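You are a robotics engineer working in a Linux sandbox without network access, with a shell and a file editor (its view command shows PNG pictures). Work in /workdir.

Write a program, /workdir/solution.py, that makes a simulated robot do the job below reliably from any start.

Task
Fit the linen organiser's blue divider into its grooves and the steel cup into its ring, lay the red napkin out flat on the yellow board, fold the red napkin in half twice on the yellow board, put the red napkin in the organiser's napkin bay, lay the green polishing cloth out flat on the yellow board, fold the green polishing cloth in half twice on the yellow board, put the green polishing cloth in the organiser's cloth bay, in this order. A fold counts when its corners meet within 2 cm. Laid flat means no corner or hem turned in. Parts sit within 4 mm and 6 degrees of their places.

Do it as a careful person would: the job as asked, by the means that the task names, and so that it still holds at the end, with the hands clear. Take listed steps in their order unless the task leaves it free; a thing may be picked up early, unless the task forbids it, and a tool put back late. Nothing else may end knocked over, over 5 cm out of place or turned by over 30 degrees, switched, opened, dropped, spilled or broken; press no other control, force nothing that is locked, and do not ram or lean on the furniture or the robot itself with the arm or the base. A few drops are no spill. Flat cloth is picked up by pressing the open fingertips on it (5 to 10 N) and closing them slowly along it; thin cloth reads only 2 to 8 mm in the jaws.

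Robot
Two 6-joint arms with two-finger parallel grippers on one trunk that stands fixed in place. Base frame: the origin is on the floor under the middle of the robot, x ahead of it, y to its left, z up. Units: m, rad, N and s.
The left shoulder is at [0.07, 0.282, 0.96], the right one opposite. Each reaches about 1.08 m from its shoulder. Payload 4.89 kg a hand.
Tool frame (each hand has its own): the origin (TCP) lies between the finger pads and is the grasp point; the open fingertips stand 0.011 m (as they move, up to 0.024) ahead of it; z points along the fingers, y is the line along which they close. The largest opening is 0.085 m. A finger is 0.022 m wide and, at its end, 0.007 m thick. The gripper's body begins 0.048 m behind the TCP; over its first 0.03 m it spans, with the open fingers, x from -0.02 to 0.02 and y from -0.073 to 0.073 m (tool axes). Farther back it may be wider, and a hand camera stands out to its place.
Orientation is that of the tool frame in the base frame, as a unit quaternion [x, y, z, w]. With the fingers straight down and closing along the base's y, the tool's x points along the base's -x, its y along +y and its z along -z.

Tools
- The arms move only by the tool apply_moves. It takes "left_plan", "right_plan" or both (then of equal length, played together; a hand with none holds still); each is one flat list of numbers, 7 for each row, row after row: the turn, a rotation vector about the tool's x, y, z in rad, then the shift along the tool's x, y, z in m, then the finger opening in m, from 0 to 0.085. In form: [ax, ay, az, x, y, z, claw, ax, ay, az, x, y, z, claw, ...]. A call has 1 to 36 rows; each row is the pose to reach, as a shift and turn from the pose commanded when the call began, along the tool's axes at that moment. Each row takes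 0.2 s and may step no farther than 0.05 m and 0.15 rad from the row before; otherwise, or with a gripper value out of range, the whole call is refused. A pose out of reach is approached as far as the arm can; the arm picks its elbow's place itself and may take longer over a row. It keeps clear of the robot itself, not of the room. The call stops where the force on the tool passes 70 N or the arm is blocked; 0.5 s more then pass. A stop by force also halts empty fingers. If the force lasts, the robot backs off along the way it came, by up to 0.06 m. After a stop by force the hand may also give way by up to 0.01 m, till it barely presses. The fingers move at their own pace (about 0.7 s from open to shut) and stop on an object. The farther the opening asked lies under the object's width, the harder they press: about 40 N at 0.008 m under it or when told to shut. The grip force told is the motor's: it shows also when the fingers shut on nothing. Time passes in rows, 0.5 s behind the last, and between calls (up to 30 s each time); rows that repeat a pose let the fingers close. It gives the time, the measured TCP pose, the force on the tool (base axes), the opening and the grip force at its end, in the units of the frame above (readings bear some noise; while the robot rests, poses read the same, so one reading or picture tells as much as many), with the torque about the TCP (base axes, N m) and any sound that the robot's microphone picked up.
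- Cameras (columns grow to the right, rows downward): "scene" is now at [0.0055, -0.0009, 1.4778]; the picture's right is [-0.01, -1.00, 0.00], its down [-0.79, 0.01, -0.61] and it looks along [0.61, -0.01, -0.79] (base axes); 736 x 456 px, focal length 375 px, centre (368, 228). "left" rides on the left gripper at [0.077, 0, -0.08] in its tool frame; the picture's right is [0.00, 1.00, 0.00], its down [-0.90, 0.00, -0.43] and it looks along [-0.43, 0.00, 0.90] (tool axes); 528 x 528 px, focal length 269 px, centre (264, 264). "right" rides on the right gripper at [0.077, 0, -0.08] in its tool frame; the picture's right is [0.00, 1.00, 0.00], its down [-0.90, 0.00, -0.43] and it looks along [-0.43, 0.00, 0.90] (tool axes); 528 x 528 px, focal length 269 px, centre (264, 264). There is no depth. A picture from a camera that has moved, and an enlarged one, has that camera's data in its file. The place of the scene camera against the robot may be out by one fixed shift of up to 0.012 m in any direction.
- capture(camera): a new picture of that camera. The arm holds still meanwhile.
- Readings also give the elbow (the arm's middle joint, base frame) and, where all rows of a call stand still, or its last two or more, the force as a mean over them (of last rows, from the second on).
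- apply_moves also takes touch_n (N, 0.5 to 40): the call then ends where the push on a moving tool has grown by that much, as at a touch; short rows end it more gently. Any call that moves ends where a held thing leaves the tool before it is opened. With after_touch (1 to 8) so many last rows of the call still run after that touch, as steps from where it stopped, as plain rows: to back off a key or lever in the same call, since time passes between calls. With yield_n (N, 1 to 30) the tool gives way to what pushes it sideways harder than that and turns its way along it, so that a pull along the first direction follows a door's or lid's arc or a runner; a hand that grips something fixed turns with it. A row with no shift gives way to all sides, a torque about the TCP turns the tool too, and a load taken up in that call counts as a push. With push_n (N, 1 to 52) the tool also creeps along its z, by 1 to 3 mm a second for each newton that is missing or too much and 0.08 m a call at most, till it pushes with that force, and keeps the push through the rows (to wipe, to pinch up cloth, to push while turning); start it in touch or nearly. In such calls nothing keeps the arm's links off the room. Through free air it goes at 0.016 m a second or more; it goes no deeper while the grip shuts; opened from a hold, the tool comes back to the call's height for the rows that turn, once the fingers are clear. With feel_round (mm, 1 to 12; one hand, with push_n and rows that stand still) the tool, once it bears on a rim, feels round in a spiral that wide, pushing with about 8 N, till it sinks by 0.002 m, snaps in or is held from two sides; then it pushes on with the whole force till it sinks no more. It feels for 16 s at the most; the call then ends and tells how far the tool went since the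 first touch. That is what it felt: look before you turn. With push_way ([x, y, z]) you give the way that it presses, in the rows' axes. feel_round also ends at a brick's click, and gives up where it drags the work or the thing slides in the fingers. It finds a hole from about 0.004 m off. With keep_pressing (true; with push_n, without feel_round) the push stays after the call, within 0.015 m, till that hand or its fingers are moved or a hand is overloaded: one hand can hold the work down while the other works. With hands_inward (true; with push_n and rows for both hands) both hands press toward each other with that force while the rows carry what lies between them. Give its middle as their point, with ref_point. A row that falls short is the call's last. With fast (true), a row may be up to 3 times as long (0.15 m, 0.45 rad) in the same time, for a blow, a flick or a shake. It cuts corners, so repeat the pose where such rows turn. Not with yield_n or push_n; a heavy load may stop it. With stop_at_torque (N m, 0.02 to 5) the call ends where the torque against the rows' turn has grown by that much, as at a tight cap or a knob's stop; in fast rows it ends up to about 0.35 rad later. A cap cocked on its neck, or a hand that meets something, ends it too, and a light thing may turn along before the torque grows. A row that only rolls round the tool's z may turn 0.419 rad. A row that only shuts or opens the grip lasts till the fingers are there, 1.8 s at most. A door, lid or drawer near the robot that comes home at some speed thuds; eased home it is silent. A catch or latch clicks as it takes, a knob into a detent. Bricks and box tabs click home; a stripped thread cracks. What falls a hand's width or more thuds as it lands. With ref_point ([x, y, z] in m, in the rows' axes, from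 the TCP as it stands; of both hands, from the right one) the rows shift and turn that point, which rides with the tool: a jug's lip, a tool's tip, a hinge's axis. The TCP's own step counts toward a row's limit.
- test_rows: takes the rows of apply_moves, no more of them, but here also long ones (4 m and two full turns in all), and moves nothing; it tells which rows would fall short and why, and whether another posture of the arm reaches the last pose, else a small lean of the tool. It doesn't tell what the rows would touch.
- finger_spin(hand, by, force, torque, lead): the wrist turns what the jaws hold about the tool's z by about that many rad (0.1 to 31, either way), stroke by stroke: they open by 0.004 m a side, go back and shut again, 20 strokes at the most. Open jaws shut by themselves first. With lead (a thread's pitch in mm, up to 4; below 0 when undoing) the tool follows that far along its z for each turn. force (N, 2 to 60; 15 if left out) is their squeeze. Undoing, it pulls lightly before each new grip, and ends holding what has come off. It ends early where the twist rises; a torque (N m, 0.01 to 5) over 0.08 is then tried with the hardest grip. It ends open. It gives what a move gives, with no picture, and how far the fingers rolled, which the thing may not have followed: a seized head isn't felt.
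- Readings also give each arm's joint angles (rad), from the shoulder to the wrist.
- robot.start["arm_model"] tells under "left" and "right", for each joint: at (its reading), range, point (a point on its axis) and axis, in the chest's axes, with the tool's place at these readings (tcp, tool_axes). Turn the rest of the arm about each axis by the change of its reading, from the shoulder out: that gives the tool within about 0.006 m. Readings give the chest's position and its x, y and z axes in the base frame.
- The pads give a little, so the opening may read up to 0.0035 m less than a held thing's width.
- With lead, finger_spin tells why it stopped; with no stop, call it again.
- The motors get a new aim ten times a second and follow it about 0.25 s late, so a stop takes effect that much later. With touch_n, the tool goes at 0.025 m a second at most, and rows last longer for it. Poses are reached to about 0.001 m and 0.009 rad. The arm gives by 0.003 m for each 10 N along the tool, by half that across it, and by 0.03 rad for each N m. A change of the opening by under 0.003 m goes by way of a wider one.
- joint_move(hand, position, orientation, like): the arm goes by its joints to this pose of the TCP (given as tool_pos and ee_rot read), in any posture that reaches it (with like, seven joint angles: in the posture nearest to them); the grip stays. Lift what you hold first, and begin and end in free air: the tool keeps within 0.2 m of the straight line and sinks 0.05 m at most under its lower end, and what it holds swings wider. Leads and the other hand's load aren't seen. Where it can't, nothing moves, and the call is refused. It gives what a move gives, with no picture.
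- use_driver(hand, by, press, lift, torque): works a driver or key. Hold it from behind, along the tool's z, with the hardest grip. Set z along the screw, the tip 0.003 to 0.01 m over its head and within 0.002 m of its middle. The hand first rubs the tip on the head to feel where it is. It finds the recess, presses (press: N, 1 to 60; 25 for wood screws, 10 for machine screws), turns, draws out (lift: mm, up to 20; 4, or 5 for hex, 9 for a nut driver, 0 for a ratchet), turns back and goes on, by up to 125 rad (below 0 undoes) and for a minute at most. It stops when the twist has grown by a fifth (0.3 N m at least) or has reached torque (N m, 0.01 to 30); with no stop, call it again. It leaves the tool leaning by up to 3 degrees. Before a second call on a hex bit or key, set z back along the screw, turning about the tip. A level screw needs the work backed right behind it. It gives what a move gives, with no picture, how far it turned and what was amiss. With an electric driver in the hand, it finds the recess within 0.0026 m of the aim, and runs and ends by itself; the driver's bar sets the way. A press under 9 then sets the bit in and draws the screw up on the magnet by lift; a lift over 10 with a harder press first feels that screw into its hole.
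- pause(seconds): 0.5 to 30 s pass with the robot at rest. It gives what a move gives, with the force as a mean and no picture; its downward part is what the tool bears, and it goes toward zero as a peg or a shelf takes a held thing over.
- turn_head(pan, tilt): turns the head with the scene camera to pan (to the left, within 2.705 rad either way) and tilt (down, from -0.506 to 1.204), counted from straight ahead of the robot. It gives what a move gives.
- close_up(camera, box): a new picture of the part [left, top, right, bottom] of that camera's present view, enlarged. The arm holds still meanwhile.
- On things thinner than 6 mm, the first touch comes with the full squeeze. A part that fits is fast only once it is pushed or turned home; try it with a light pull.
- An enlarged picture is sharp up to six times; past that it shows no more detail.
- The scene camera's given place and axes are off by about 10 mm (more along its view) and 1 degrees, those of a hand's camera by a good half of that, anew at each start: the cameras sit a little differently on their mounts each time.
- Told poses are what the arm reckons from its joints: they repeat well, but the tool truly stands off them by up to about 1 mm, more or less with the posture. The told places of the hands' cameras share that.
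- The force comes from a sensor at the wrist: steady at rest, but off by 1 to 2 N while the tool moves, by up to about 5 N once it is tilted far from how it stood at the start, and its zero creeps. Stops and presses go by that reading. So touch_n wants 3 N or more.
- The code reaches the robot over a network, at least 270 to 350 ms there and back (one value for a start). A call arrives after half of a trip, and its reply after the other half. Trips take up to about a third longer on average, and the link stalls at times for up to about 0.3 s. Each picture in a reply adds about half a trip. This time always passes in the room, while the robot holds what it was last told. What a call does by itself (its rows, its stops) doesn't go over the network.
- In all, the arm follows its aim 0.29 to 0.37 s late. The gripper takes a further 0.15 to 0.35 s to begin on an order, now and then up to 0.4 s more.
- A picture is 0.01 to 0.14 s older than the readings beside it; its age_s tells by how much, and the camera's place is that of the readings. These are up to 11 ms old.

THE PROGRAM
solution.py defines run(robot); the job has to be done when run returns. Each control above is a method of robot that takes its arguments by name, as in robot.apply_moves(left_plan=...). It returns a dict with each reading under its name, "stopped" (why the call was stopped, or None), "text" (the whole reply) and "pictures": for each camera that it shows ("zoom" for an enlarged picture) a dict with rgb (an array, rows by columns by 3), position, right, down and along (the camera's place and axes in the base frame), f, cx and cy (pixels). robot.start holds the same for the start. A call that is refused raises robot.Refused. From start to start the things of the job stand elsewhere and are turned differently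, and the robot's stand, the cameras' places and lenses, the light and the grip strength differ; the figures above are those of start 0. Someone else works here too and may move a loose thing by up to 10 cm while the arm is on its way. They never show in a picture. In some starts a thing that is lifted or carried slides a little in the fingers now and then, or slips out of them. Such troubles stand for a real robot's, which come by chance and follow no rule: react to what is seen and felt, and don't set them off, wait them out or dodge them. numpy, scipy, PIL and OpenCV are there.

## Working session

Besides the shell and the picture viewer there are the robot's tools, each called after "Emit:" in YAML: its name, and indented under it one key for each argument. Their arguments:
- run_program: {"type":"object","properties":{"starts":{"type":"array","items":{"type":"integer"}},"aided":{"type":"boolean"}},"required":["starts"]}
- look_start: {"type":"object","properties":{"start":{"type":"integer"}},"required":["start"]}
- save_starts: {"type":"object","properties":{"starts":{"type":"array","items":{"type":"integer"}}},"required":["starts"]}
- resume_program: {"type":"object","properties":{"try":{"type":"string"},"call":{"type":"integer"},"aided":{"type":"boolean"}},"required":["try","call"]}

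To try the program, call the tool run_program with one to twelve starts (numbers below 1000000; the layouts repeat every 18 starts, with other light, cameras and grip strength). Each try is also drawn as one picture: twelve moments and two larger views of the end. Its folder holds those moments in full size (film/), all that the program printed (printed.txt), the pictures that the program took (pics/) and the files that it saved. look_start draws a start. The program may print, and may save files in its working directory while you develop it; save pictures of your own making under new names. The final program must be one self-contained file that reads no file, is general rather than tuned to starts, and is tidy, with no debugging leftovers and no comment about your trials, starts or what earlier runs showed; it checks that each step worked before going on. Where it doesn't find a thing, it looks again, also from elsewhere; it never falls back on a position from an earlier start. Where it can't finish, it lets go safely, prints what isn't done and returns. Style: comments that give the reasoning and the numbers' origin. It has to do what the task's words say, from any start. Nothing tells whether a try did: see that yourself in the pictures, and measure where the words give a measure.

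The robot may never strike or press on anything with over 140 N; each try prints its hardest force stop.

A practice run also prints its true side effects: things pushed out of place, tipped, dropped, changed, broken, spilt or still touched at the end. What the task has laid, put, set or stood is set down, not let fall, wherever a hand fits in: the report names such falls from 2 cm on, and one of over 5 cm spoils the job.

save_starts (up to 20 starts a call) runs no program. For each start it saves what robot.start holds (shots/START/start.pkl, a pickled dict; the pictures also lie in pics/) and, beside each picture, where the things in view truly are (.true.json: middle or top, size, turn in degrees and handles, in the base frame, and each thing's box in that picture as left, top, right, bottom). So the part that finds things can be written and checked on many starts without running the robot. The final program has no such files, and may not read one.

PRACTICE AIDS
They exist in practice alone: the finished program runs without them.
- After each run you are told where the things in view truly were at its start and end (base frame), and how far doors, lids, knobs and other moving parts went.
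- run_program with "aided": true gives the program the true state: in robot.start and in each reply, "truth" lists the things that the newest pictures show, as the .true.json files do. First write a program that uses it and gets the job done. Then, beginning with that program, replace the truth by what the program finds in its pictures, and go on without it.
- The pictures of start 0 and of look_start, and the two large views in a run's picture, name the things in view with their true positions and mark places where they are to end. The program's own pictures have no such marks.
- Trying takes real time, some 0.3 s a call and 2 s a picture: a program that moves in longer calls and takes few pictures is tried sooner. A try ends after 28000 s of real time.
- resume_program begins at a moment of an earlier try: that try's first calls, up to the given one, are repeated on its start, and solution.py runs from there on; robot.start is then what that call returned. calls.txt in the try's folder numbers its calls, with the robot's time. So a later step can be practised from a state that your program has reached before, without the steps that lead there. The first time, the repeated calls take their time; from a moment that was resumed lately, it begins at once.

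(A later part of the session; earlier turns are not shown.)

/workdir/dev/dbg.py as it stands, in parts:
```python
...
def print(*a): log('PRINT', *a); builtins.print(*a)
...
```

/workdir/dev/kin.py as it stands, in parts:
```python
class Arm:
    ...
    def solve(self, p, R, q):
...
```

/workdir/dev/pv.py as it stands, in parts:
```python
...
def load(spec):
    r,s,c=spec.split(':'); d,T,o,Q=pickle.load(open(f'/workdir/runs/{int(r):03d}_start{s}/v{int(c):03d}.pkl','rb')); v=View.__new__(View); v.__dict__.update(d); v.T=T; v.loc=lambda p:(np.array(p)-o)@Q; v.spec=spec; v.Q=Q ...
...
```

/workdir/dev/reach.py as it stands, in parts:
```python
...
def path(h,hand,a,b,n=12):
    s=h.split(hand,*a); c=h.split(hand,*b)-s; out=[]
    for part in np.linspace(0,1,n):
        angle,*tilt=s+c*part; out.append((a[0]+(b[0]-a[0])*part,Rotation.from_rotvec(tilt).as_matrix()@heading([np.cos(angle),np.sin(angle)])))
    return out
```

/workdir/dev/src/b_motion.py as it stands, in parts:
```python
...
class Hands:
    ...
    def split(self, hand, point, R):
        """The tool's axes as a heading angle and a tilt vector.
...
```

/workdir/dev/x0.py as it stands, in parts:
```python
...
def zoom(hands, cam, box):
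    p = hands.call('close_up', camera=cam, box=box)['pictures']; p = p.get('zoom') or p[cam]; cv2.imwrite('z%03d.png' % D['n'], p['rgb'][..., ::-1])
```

```bash
cd /workdir; mkdir -p sheets; cat > dev/sheet93.py <<'E'
import glob, os, sys, re
from PIL import Image, ImageDraw
run = sys.argv[1]
dirs = sorted(glob.glob(f'/workdir/runs/{run}_start*'))
def pics(d):
    fs = sorted(glob.glob(d + '/pics/*.png'))
    return fs, ''.join(os.path.basename(f).split('_')[1][0].upper() for f in fs)
rows = []
for d in dirs:
    fs, s = pics(d)
    singles = [m.start() + 1 for m in re.finditer('RLR', s) if m.start() > 10][-2:]
    sel = []
    for i in singles:
        sel += [fs[i - 2], fs[i + 2], fs[i + 4]]
    sel.append(fs[-1])
    rows.append((d[-3:], sel))
W = 270
for k in range(0, len(rows), 4):
    sheet = Image.new('RGB', (W * 7, W * 4))
    for r, (name, sel) in enumerate(rows[k:k + 4]):
        for c, f in enumerate(sel):
            im = Image.open(f).convert('RGB')
            im = im.crop((104, 60, 424, 380)) if c < 6 else im.crop((40, 20, 488, 468))
            im = im.resize((W, W), Image.LANCZOS)
            ImageDraw.Draw(im).text((3, 3), name + ' ' + os.path.basename(f)[:3], fill=(255, 255, 0))
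            sheet.paste(im, (c * W, r * W))
    sheet.save(f'/workdir/sheets/stages_{run}_{k // 4}.png')
E
python3 dev/sheet93.py 093; ls sheets
```

```text
stages_093_0.png
stages_093_1.png
stages_093_2.png
```

View /workdir/sheets/stages_093_0.png

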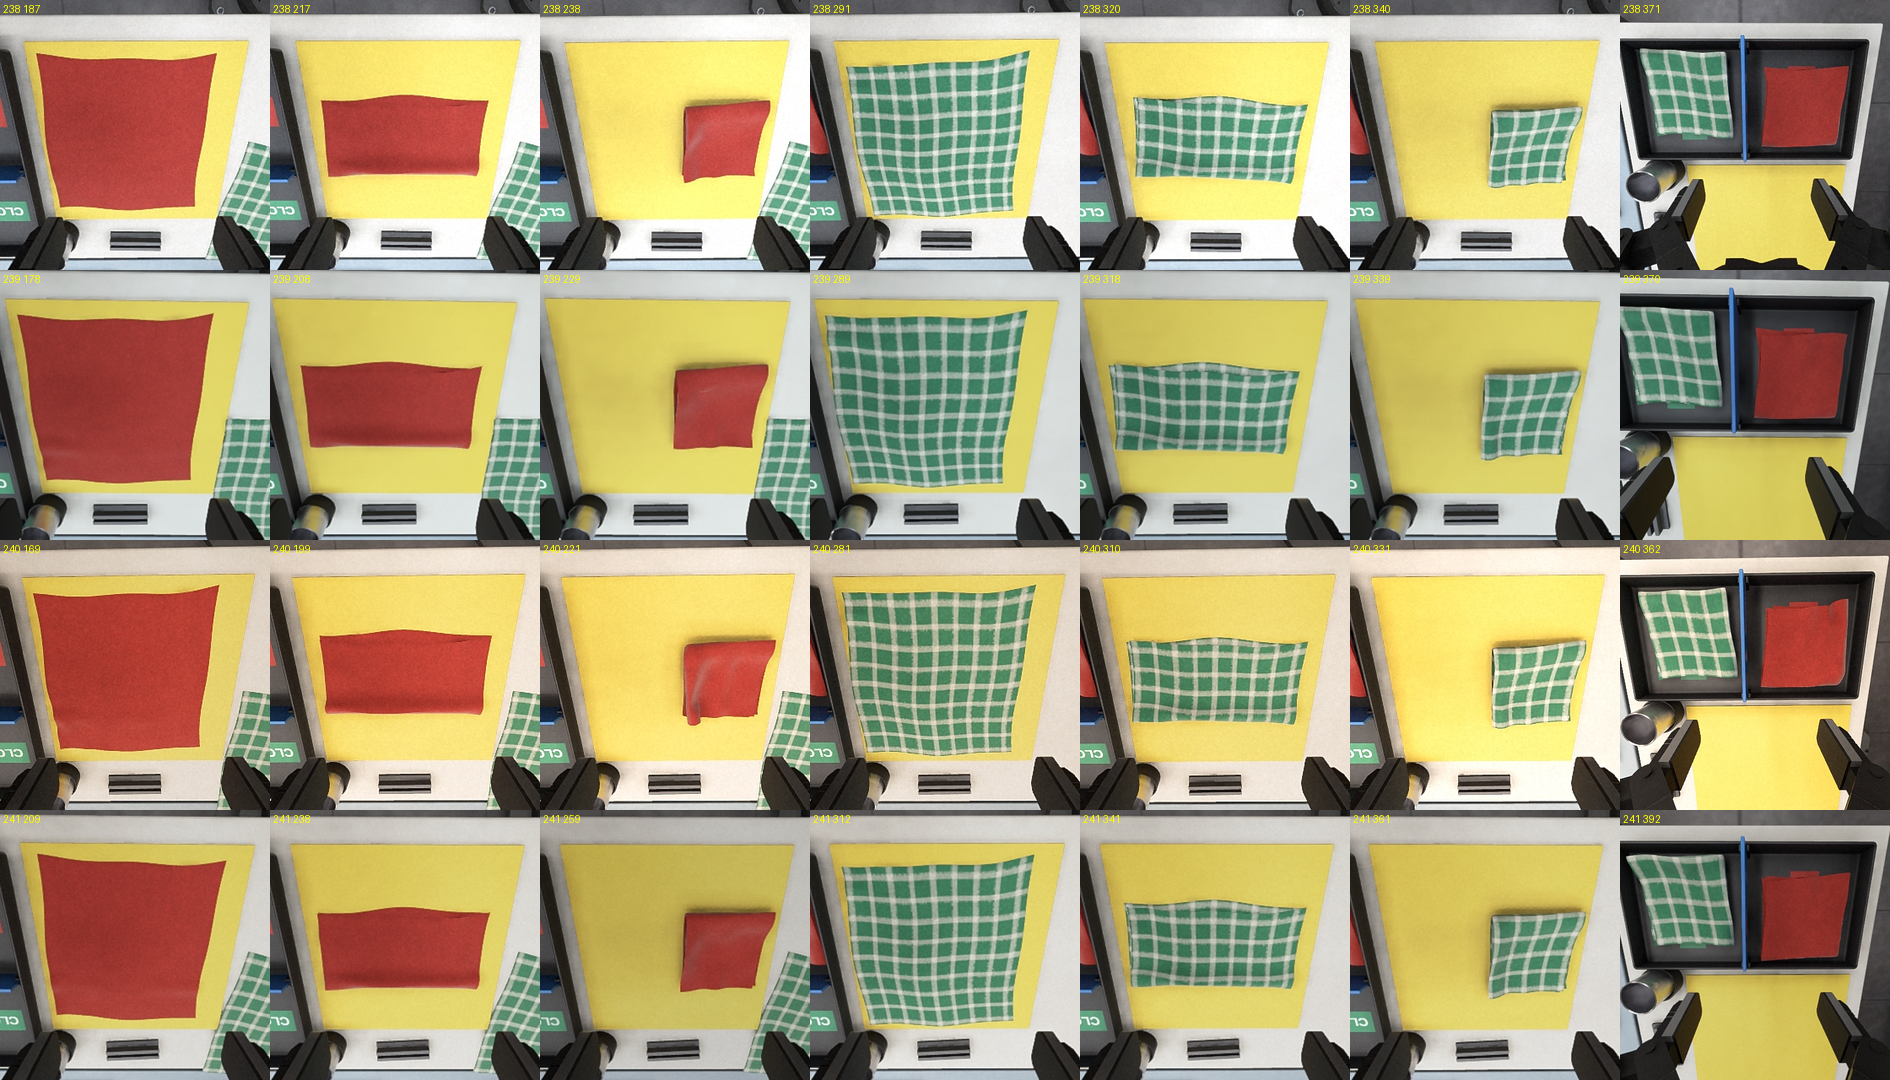

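View /workdir/sheets/stages_093_1.png

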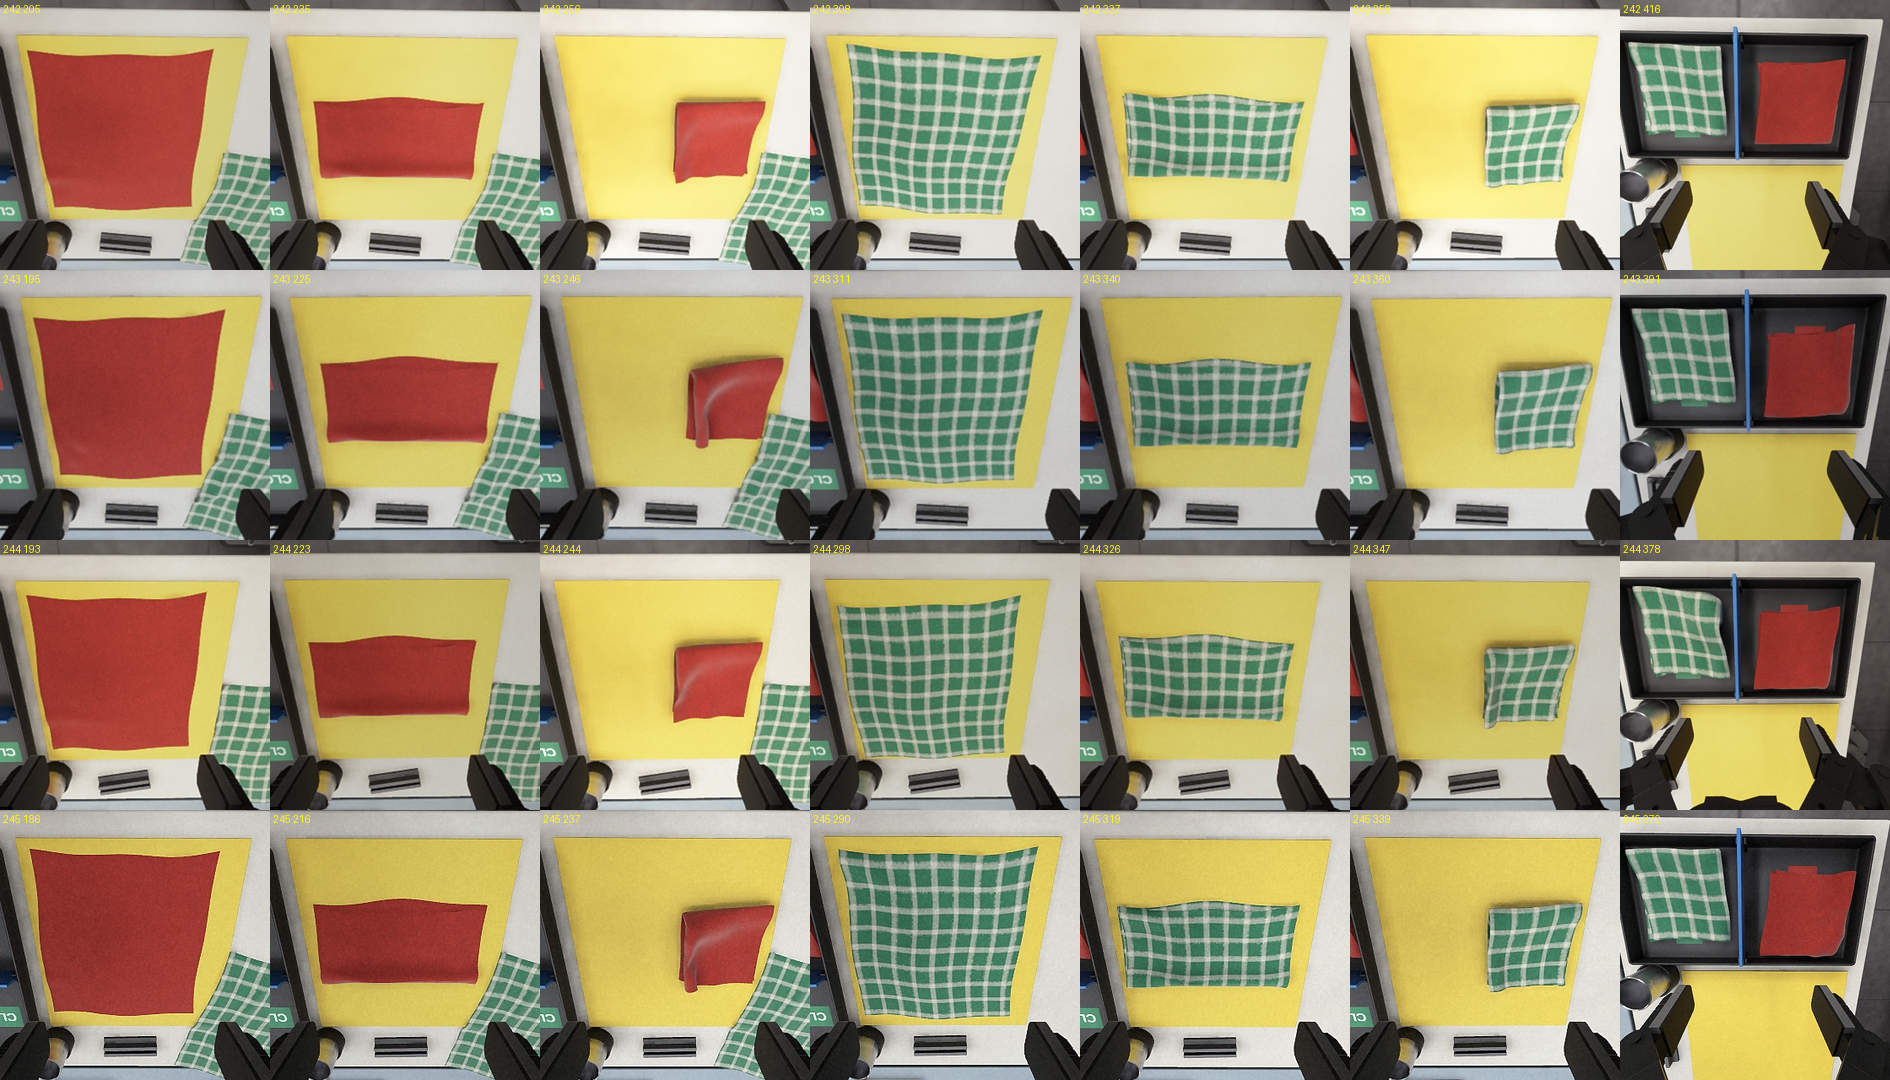

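View /workdir/sheets/stages_093_2.png

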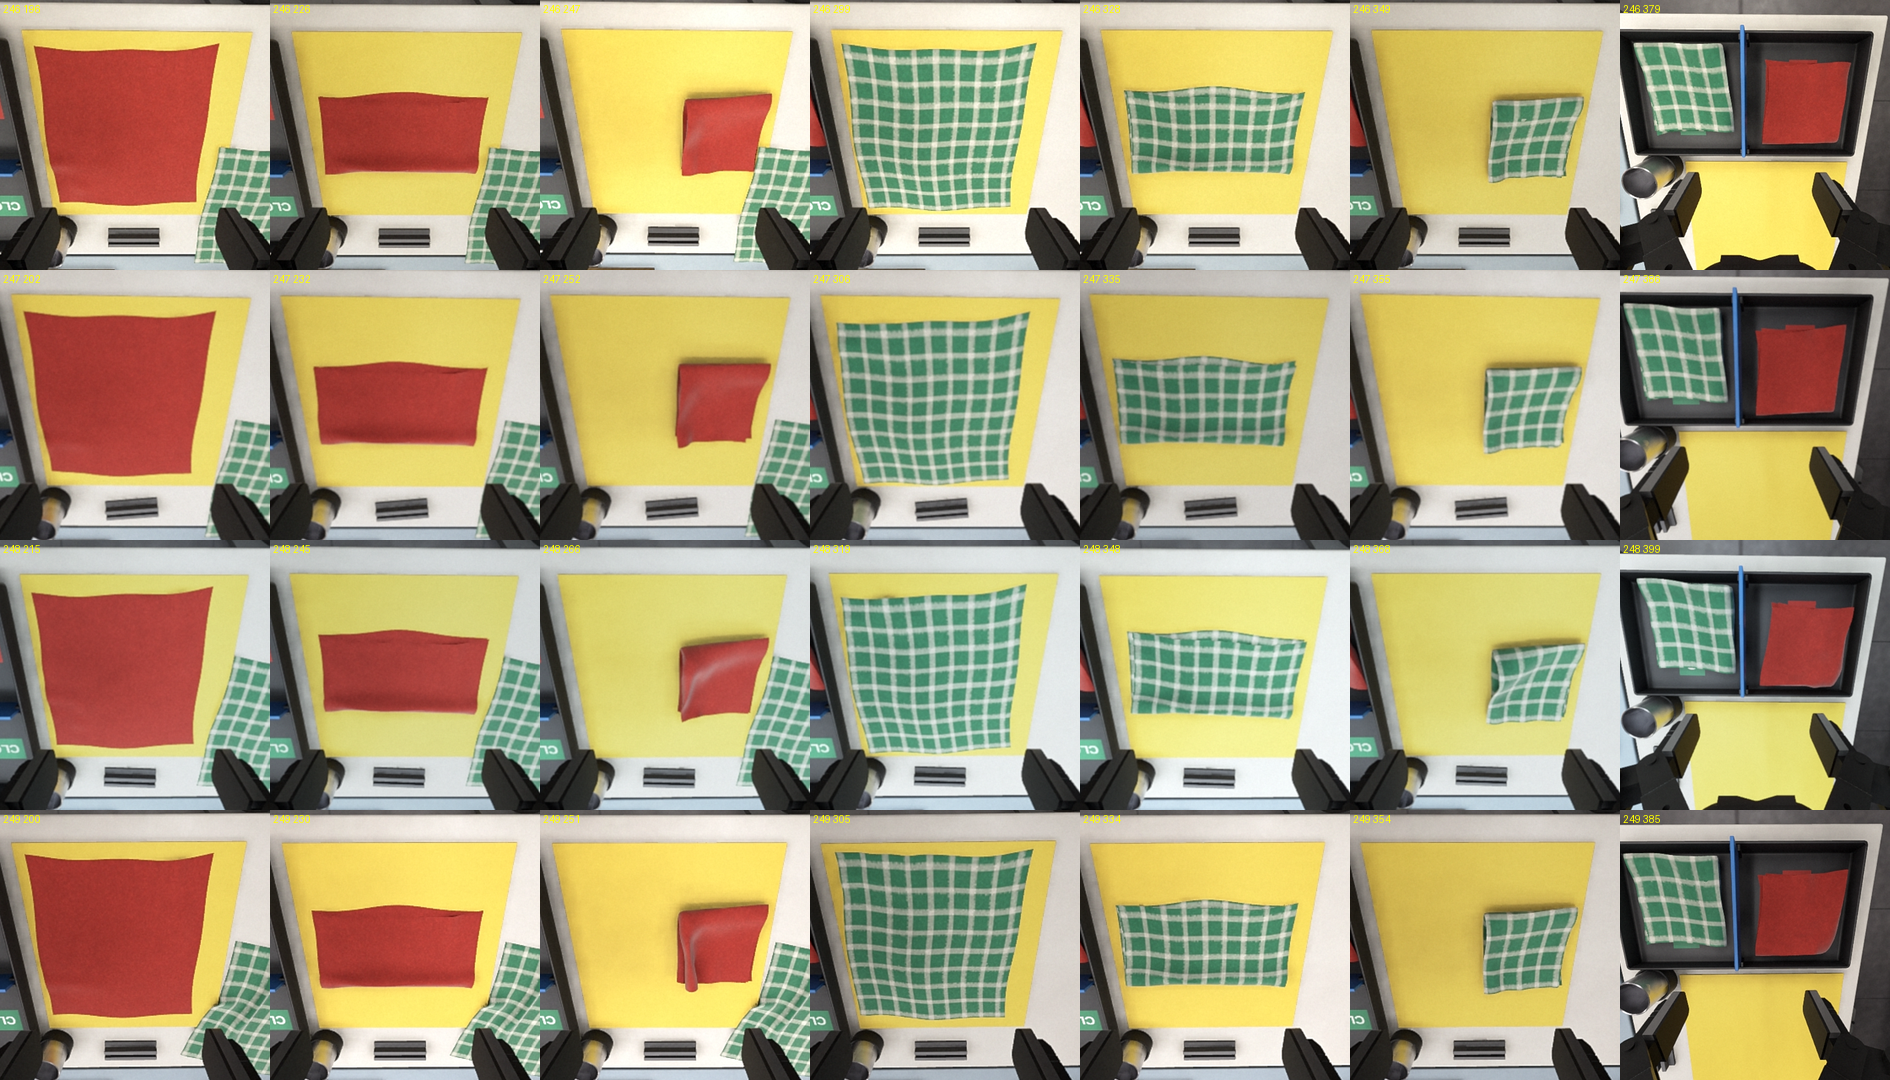

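```bash
cd /workdir; ls dev
```

```text
bias.py
both.py
cal0.py
cal1.py
cal2.py
colours.py
crop.py
dbg.py
e1.py
e10.py
e11.py
e12.py
e2.py
e3.py
e4.py
e5.py
e6.py
e7.py
e8.py
e9.py
end.py
f1.py
f2.py
f2b.py
hooks.py
hp.py
hp2.py
hp3.py
hp4.py
jump.py
kin.py
last.sh
lib0.py
lib1.py
lr.sh
lv.sh
lv2.py
lvn.sh
mk.sh
mont.py
nv.py
old_cloths.py
pk.py
plan.py
pv.py
queue
r1.py
r2.py
reach.py
res.sh
rest.py
sg.py
sheet93.py
src
src_ctx10
src_ctx11
src_ctx12
src_ctx13
src_ctx14a
src_ctx15a
src_ctx7
src_ctx8
src_ctx9
st.py
st2.py
state
sum.py
sw.py
t1.py
t2.py
t3.py
tab.py
tcal.py
tly.py
tst.py
tv1.py
tv2.py
tv3.py
tv4.py
use.sh
x0.py
x1.py
x10.py
x11.py
x12.py
x13.py
x14.py
x15.py
x16.py
x17.py
x18.py
x2.py
x20.py
x21.py
x22.py
x23.py
x24.py
x25.py
x26.py
x27.py
x28.py
x3.py
x4.py
x5.py
x6.py
x7.py
x8.py
x9.py
```

```bash
cd /workdir; cat > dev/zoom93.py <<'E'
import glob, os, sys, re, json
import numpy as np, cv2
from PIL import Image, ImageDraw
run = sys.argv[1]
names = sys.argv[2:]
def pics(d):
    fs = sorted(glob.glob(d + '/pics/*.png'))
    return fs, ''.join(os.path.basename(f).split('_')[1][0].upper() for f in fs)
W = 420
sheet = Image.new('RGB', (W * 4, W * len(names)))
for r, n in enumerate(names):
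    d = f'/workdir/runs/{run}_start{n}'
    fs, s = pics(d)
    i = [m.start() + 1 for m in re.finditer('RLR', s) if m.start() > 10][-2]
    for c, (k, box) in enumerate([(4, (255, 145, 405, 295)), (5, (330, 100, 528, 298)), (6, (200, 330, 398, 528)), (8, (100, 20, 280, 200))]):
        im = Image.open(fs[i + k]).convert('RGB')
        if c in (1, 2, 3):
            a = np.array(im).astype(int)
            m = ((a[..., 0] - a[..., 1]) > 70).astype(np.uint8)
            cs = sorted(cv2.findContours(m, cv2.RETR_EXTERNAL, cv2.CHAIN_APPROX_NONE)[0], key=cv2.contourArea)
            if cs:
                x, y, w, h = cv2.boundingRect(cs[-1]); hh = max(w, h) // 2 + 15
                box = (x + w // 2 - hh, y + h // 2 - hh, x + w // 2 + hh, y + h // 2 + hh)
        im = im.crop(box).resize((W, W), Image.LANCZOS)
        ImageDraw.Draw(im).text((3, 3), n + ' ' + os.path.basename(fs[i + k])[:3], fill=(0, 0, 255))
        sheet.paste(im, (c * W, r * W))
sheet.save('/workdir/sheets/zoom.png')
E
python3 dev/zoom93.py 093 243 245 249
```

```text
(no output)
```

View /workdir/sheets/zoom.png

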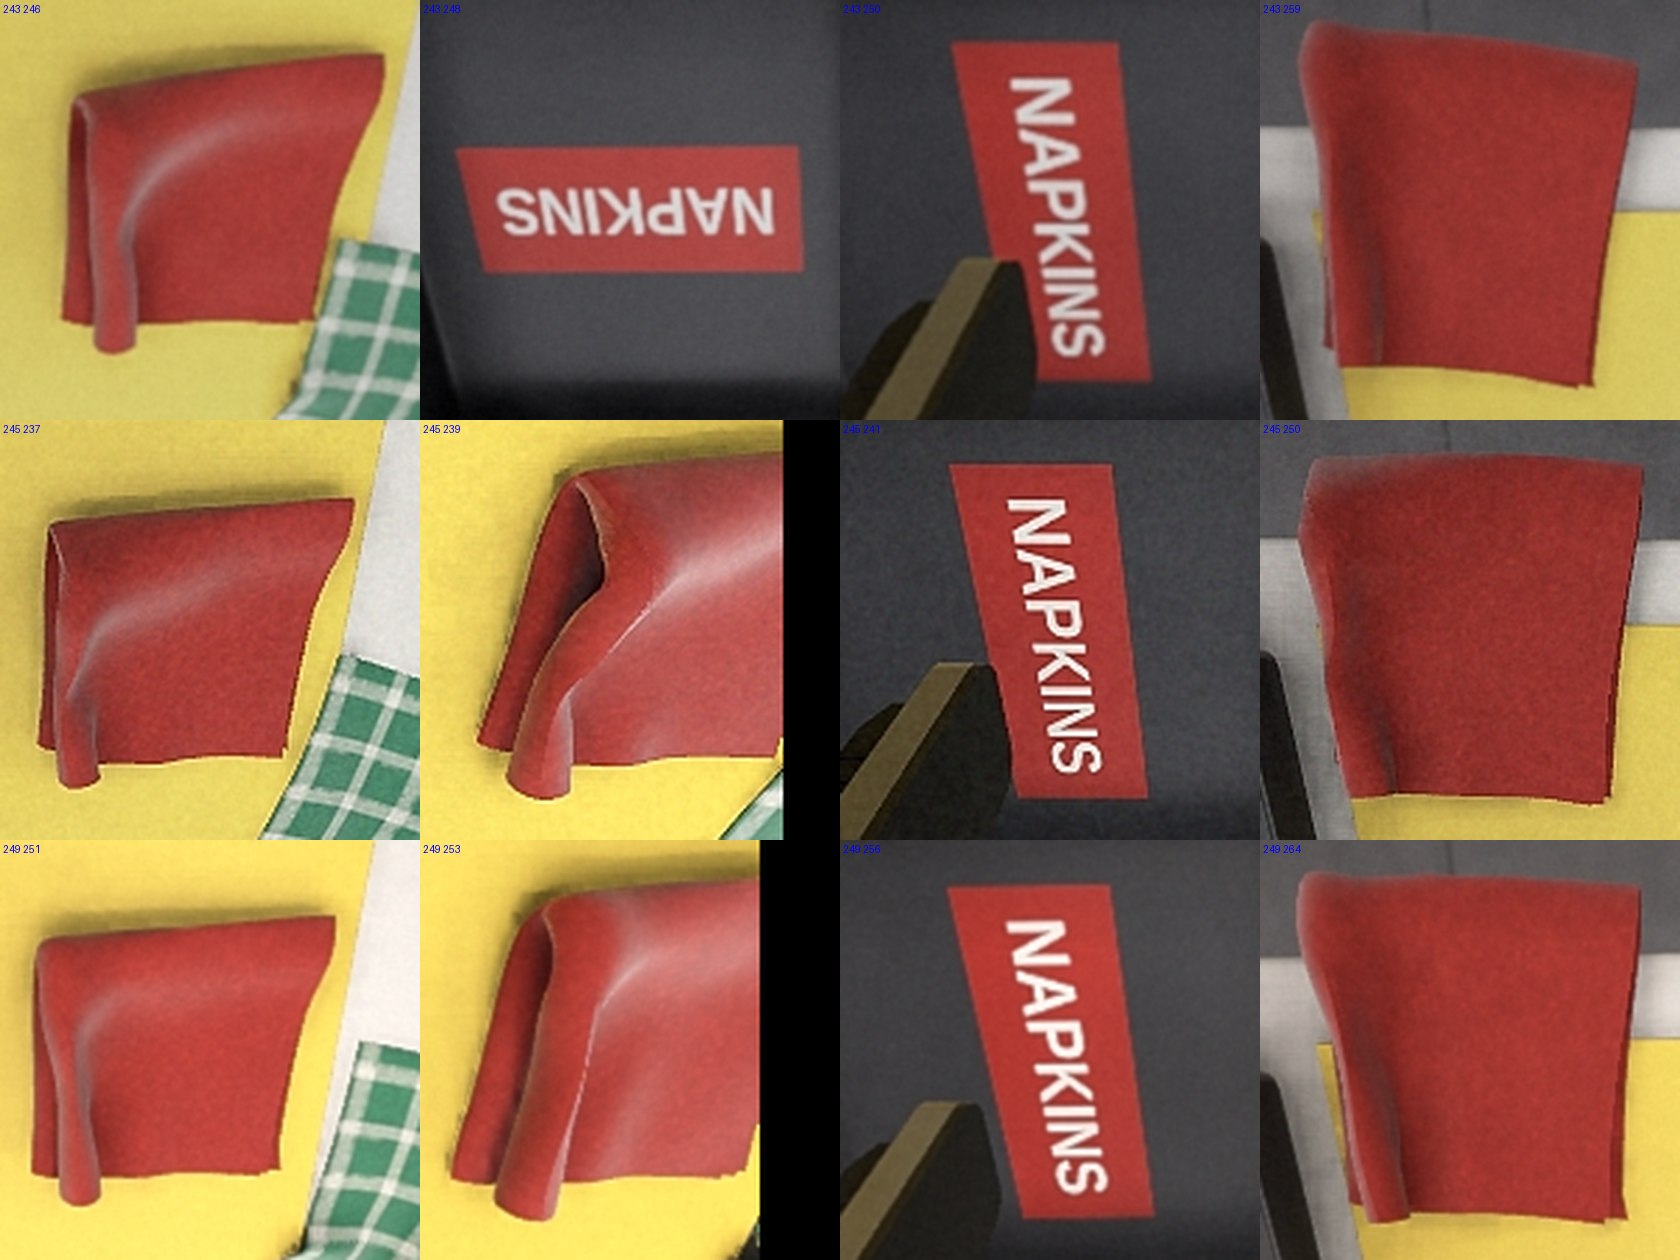

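```bash
cd /workdir/dev; echo ------; cat mk.sh; echo ------; cat dbg.py; echo ------; cat hooks.py; echo ------; cat t3.py; echo -----; cat x26.py; echo -----; cat x27.py; echo ----; cat x28.py
```

```text
------
#!/bin/bash
cd /workdir/dev; cat src/[a-x]_*.py "$@" > ../solution.py; python3 -m py_compile ../solution.py && echo ok
------
# ---- dev hooks
import os, re, pickle, functools, traceback, builtins
np.set_printoptions(precision=1, suppress=True, linewidth=200)
_log = open('log.txt', 'a'); D = {'truth': {}, 'n': 0, 'depth': 0}
def log(*a): _log.write(' '.join(str(x) for x in a) + '\n'); _log.flush()
def print(*a): log('PRINT', *a); builtins.print(*a)
def start_no(): return int(re.search(r'start(\d+)', os.getcwd()).group(1))
def next_variant():
    q = open('/workdir/dev/queue').read().split(); open('/workdir/dev/queue', 'w').write(' '.join(q[1:])); log('VARIANT', q[0]); return q[0]
def fmt(x):
    if isinstance(x, np.ndarray): return '[' + ','.join('%.1f' % (1000 * v) for v in x.ravel()) + ']' if x.size <= 12 and x.shape != (3, 3) else '.'
    if isinstance(x, (float, np.floating)): return '%.4g' % x
    if isinstance(x, (tuple, list)): return '(' + ' '.join(fmt(v) for v in x) + ')' if len(x) < 9 else '..'
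    if isinstance(x, dict): return '{' + ' '.join(f'{k}:{fmt(v)}' for k, v in x.items()) + '}'
    if isinstance(x, (str, int, bool, np.bool_)) or x is None: return str(x)
    return '.'
def trace(cls, *names):
    for name in names:
        f = getattr(cls, name) if cls else globals()[name]
        def w(*a, f=f, name=name, **k):
            r = f(*a, **k); log('%4.0f c%d' % (D['hands'].last['clock'], D['n']), name, *[s for s in map(fmt, a) if s != '.'], '->', fmt(r)); return r
        setattr(cls, name, w) if cls else globals().__setitem__(name, w)
_call = Hands.call
def call(self, control, **a):
    D['hands'] = self; rep = _call(self, control, **a); D['n'] += 1
    for t in rep.get('truth') or []: D['truth'][t['name']] = t
    for l in rep.get('text', '').split('\n'):
        if l and not l.startswith(('clock', 'left_', 'right_', 'chest', 'head pan', 'left joints allow', 'right joints allow')) and 'picture' not in l[:40] and l != 'taken' and 'stops so far' not in l and 'as much as' not in l and 'cx and cy' not in l: log('     c%d TEXT' % D['n'], l[:170])
    return rep
Hands.call = call
_snap = Eyes.snap
def snap(self, camera):
    v = _snap(self, camera); D['eyes'] = self
    pickle.dump((v.__dict__, dict(D['truth']), self.hands.origin, self.hands.axes), open('v%03d.pkl' % D['n'], 'wb')); return v
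Eyes.snap = snap
def true(name):
    t = D['truth'].get(name); h = D['hands']
    if t: log('     TRUE', name, fmt(h.local(t.get('centre') or t['top'])), 'yaw %.1f' % np.degrees(wrap(np.radians(t['yaw']) - bearing(h.axes[:, 0]), np.pi)), 'tilt', t.get('tilt'))
def save_state(eyes): pickle.dump((eyes.hands.origin, eyes.hands.axes, eyes.mounts, eyes.organiser, eyes.hands.offset, eyes.edge), open(f'/workdir/dev/state/{start_no()}.pkl', 'wb'))
def load_state(eyes): eyes.hands.origin, eyes.hands.axes, eyes.mounts, eyes.organiser, eyes.hands.offset, eyes.edge = (pickle.load(open(f'/workdir/dev/state/{start_no()}.pkl', 'rb')) + (eyes.hands.offset, -.177))[:6]
RED_, GREEN_ = 'red napkin', 'green polishing cloth'
def tcloth(name, tag=''):
    t = D['truth'].get(name); h = D['hands']
    if not t: return
    c = h.local(t['own_corners']); d = lambda i, j: round(1000 * np.linalg.norm(c[i] - c[j]))
    log('     TRUE', tag, name[:3], *['%d,%d,%d' % tuple((x * 1000).round()) for x in c], 'top', round((t['top_z'] - h.origin[2]) * 1000), 'open', t['lies_open'], '| 01,23:', d(0, 1), d(2, 3), '03,12:', d(0, 3), d(1, 2), '02,13:', d(0, 2), d(1, 3))
------
NAME = [RED_]
def tc(tag):
    t = D['truth'].get(NAME[0]); h = D['hands']
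    if not t: return
    c = h.local(t['own_corners'])
    log(' ', 'c%d' % D['n'], tag, *['%d,%d,%d' % tuple((x * 1000).round()) for x in c], 'top %d' % round((t['top_z'] - h.origin[2]) * 1000), *['%s %.1f' % (k[0], h.gap(k) * 1000) for k in HANDS if h.gap(k) < .01])
def after(cls, *names):
    for name in names:
        f = getattr(cls, name)
        def w(*a, f=f, name=name, **k):
            r = f(*a, **k); tc(name); return r
        setattr(cls, name, w)
after(Cloths, 'slide', 'scoop', 'draw_out', 'sweep')
_co = corners_of
def corners_of(o, a):
    c = _co(o, a); log('     seen', *['%d,%d' % tuple((x[:2] * 1000).round()) for x in c]); return c
def result(tag):
    t = D['truth'].get(NAME[0]); h = D['hands']
    if not t: return
    c = h.local(t['own_corners']); d = lambda i, j: round(1000 * np.linalg.norm(c[i] - c[j]))
    if tag == 'flat': r = min(d(i, (i + 1) % 4) for i in range(4)), min(d(0, 2), d(1, 3))
    elif tag == 'f1': r = d(0, 3), d(1, 2), ' '.join('%d,%d' % tuple(((c[i] - c[j])[:2] * 1000).round()) for i, j in ((0, 3), (1, 2)))
    else: r = max(d(i, j) for i in range(4) for j in range(4)), ' '.join('%d,%d' % tuple(((x - c.mean(0))[:2] * 1000).round()) for x in c)
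    log('RES', NAME[0][:3], tag, 'c%d' % D['n'], *r, 'top', round((t['top_z'] - h.origin[2]) * 1000))
def results(name, tag):
    f = getattr(Cloths, name)
    def w(self, colour):
        NAME[0] = RED_ if colour == 'red' else GREEN_
        try: f(self, colour)
        finally: result(tag)
    setattr(Cloths, name, w)
STEPS = ('lay_out', 'fold_once', 'fold_again', 'stow')
for n_, t_ in zip(STEPS, ('flat', 'f1', 'f2', 'bay')): results(n_, t_)
def cloth_steps(cloths, colour, first=0):
    if first: cloths.look(colour)
    for n in STEPS[first:]: getattr(cloths, n)(colour)
def setup(robot):
    hands = Hands(robot); eyes = Eyes(hands); load_state(eyes); D['hands'] = hands
    for k in HANDS:
        if hands.gap(k) < .008: hands.claw[k] = 0.
    return hands, eyes, Cloths(hands, eyes)
_carry = Cloths.carry
def carry(self, *a, **k):
    r = _carry(self, *a, **k)
    if r: log('RES carry stopped', r)
    if VERB: tc('carry')
    return r
Cloths.carry = carry; VERB = []
------
trace(Parts, 'put_back', 'free_cup', 'divider_seated', 'insert', 'raise_cup')
trace(Cloths, 'retreat', 'hop')
def then(cls, name, g):
    f = getattr(cls, name)
    def w(self): f(self); g(self)
    setattr(cls, name, w)
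then(Eyes, 'survey', lambda e: (save_state(e), log('RES edge', fmt(e.edge), fmt(e.hands.offset[LEFT]))))
then(Parts, 'fit_divider', lambda p: true('divider'))
then(Parts, 'fit_cup', lambda p: (true('straw cup'), save_state(p.eyes), log('RES parts c%d' % D['n'])))
_run = run
def run(robot):
    try: _run(robot)
    except Exception: log('RES', traceback.format_exc()[-500:])
_stow = Cloths.stow
def stow(self, colour):
    VERB.append(1)
    try: _stow(self, colour)
    finally: VERB.clear()
Cloths.stow = stow
-----
# lay-down variants in each stow, with pictures
def offs(tag):
    t = D['truth'].get(NAME[0]); h = D['hands']; c = h.local(t['own_corners'])
    R = h.rot(RIGHT); w = unit(flat(R[:, 2])); A = np.array([np.cross(w, UP), w, UP])
    log('LAY', NAME[0][:3], tag, 'c%d' % D['n'], round(1000 * np.linalg.norm(c[:, None] - c, axis=2).max()), *['%d,%d' % tuple((A @ (x - c[3]) * 1000).round()[:2]) for x in c[:3]], 'end %d' % (1000 * w @ (c.mean(0) - h.pos(RIGHT))))
_lay_down = Cloths.lay_down
def lay_down(self, colour):
    y = _lay_down(self, colour); offs('0 wall'); return y
Cloths.lay_down = lay_down
_sc = Cloths.scoop
def scoop(self, hand, u, *a):
    r = _sc(self, hand, u, *a)
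    if a: offs('- scoop')
    return r
Cloths.scoop = scoop
_stowed = Cloths.stowed
Cloths.stowed = lambda self, c, v: _stowed(self, c, v) or log('RES stowed -> False') or True
-----
_do = Cloths.draw_out
def draw_out(self, *h, **k):
    tc('placed'); return _do(self, *h, **k)
Cloths.draw_out = draw_out
_grip = Hands.grip
def grip(self, claw, *h):
    _grip(self, claw, *h)
    if claw == 0 and self.gap(h[0]) > .0045 and self.gap(h[0]) < .02 and 'red' in NAME[0] + 'red' and D['n'] > 100: log('     gap after grip', fmt(self.gap(h[0])))
Hands.grip = grip
----
# repeated green lay-downs with sideways strokes
_ld = Cloths.lay_down
VARS = {'A': (0, 0, 0), 'B': (-.015, .005, .01), 'C': (-.02, .015, .015), 'D': (.012, -.005, -.008)}
def lay(self, colour, var):
    hands, hang = self.hands, CLOTHS[colour] / 2 - self.BITE
    a, b, c = VARS[var]
    def goal(du, *x):
        p, R, _ = self.over_bay(colour, *x); return p + U * du, R, None
    for stance in ((.7, 0), (.9, 0), (1.1, 0), (1.1, -.2)):
        beyond = goal(a, .105, WALL + hang + .02, *stance)
        if hands.reaches(RIGHT, *beyond[:2]): break
    hands.go({RIGHT: [goal(0, -.02, .18, .7), beyond]}, step=.02, hold=2)
    offs(var + ' hang')
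    far = hands.pos(RIGHT)[1] - goal(0, 0, 0, 0)[0][1] - .002
    hands.go({RIGHT: [goal(a, far, WALL + hang - .015, *stance), goal(b, .03, WALL + .06, .7), goal(c, -.032, .042, .55)]}, step=.01, hold=1)
    t = D['truth'].get(NAME[0]); offs(var + ' laid top%d' % round((t['top_z'] - hands.origin[2]) * 1000))
def lay_down(self, colour):
    if colour == 'red': return _ld(self, colour)
    k = start_no() % 4
    for var in ('ABCDABCDABCD'[k:k + 7] + 'B'):
        lay(self, colour, var)
Cloths.lay_down = lay_down
```

```bash
cd /workdir; cat > dev/tri.py <<'E'
import json, sys, numpy as np, cv2
from PIL import Image
def ray(f, px):
    c = json.load(open(f.replace('.png', '.json')))
    d = np.array(c['along']) + np.array(c['right']) * (px[0] - c['cx']) / c['f'] + np.array(c['down']) * (px[1] - c['cy']) / c['f']
    return np.array(c['position']), d / np.linalg.norm(d)
def tri(a, b):
    A = sum(np.eye(3) - np.outer(d, d) for p, d in (a, b)); B = sum((np.eye(3) - np.outer(d, d)) @ p for p, d in (a, b))
    return np.linalg.solve(A, B)
def box(f):
    a = np.array(Image.open(f).convert('RGB')).astype(int)
    m = ((a[..., 0] - a[..., 1]) > 70).astype(np.uint8)
    cs = sorted(cv2.findContours(m, cv2.RETR_EXTERNAL, cv2.CHAIN_APPROX_NONE)[0], key=cv2.contourArea)
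    x, y, w, h = cv2.boundingRect(cs[-1]); hh = max(w, h) // 2 + 15
    return np.array([x + w // 2 - hh, y + h // 2 - hh]), 2 * hh / 420
for n, f1, f2, pts in [(245, '237', '239', {'roll': ((78, 366), (120, 376)), 'low': ((38, 326), (57, 322))}),
                       (249, '251', '253', {'roll': ((80, 363), (105, 379)), 'low': ((32, 333), (32, 338))})]:
    f1, f2 = [f'/workdir/runs/093_start{n}/pics/{f}_right.png' for f in (f1, f2)]
    o, s = box(f2); P = {}
    for k, (a, b) in pts.items():
        P[k] = tri(ray(f1, np.array([255, 145]) + np.array(a) / 2.8), ray(f2, o + np.array(b) * s))
    d = (P['roll'] - P['low']) * 1000
    print(n, 'plan %.0f mm, height %.0f mm' % (np.hypot(*d[:2]), d[2]))
E
python3 dev/tri.py
```

```text
245 plan 23 mm, height 17 mm
249 plan 25 mm, height 16 mm
```

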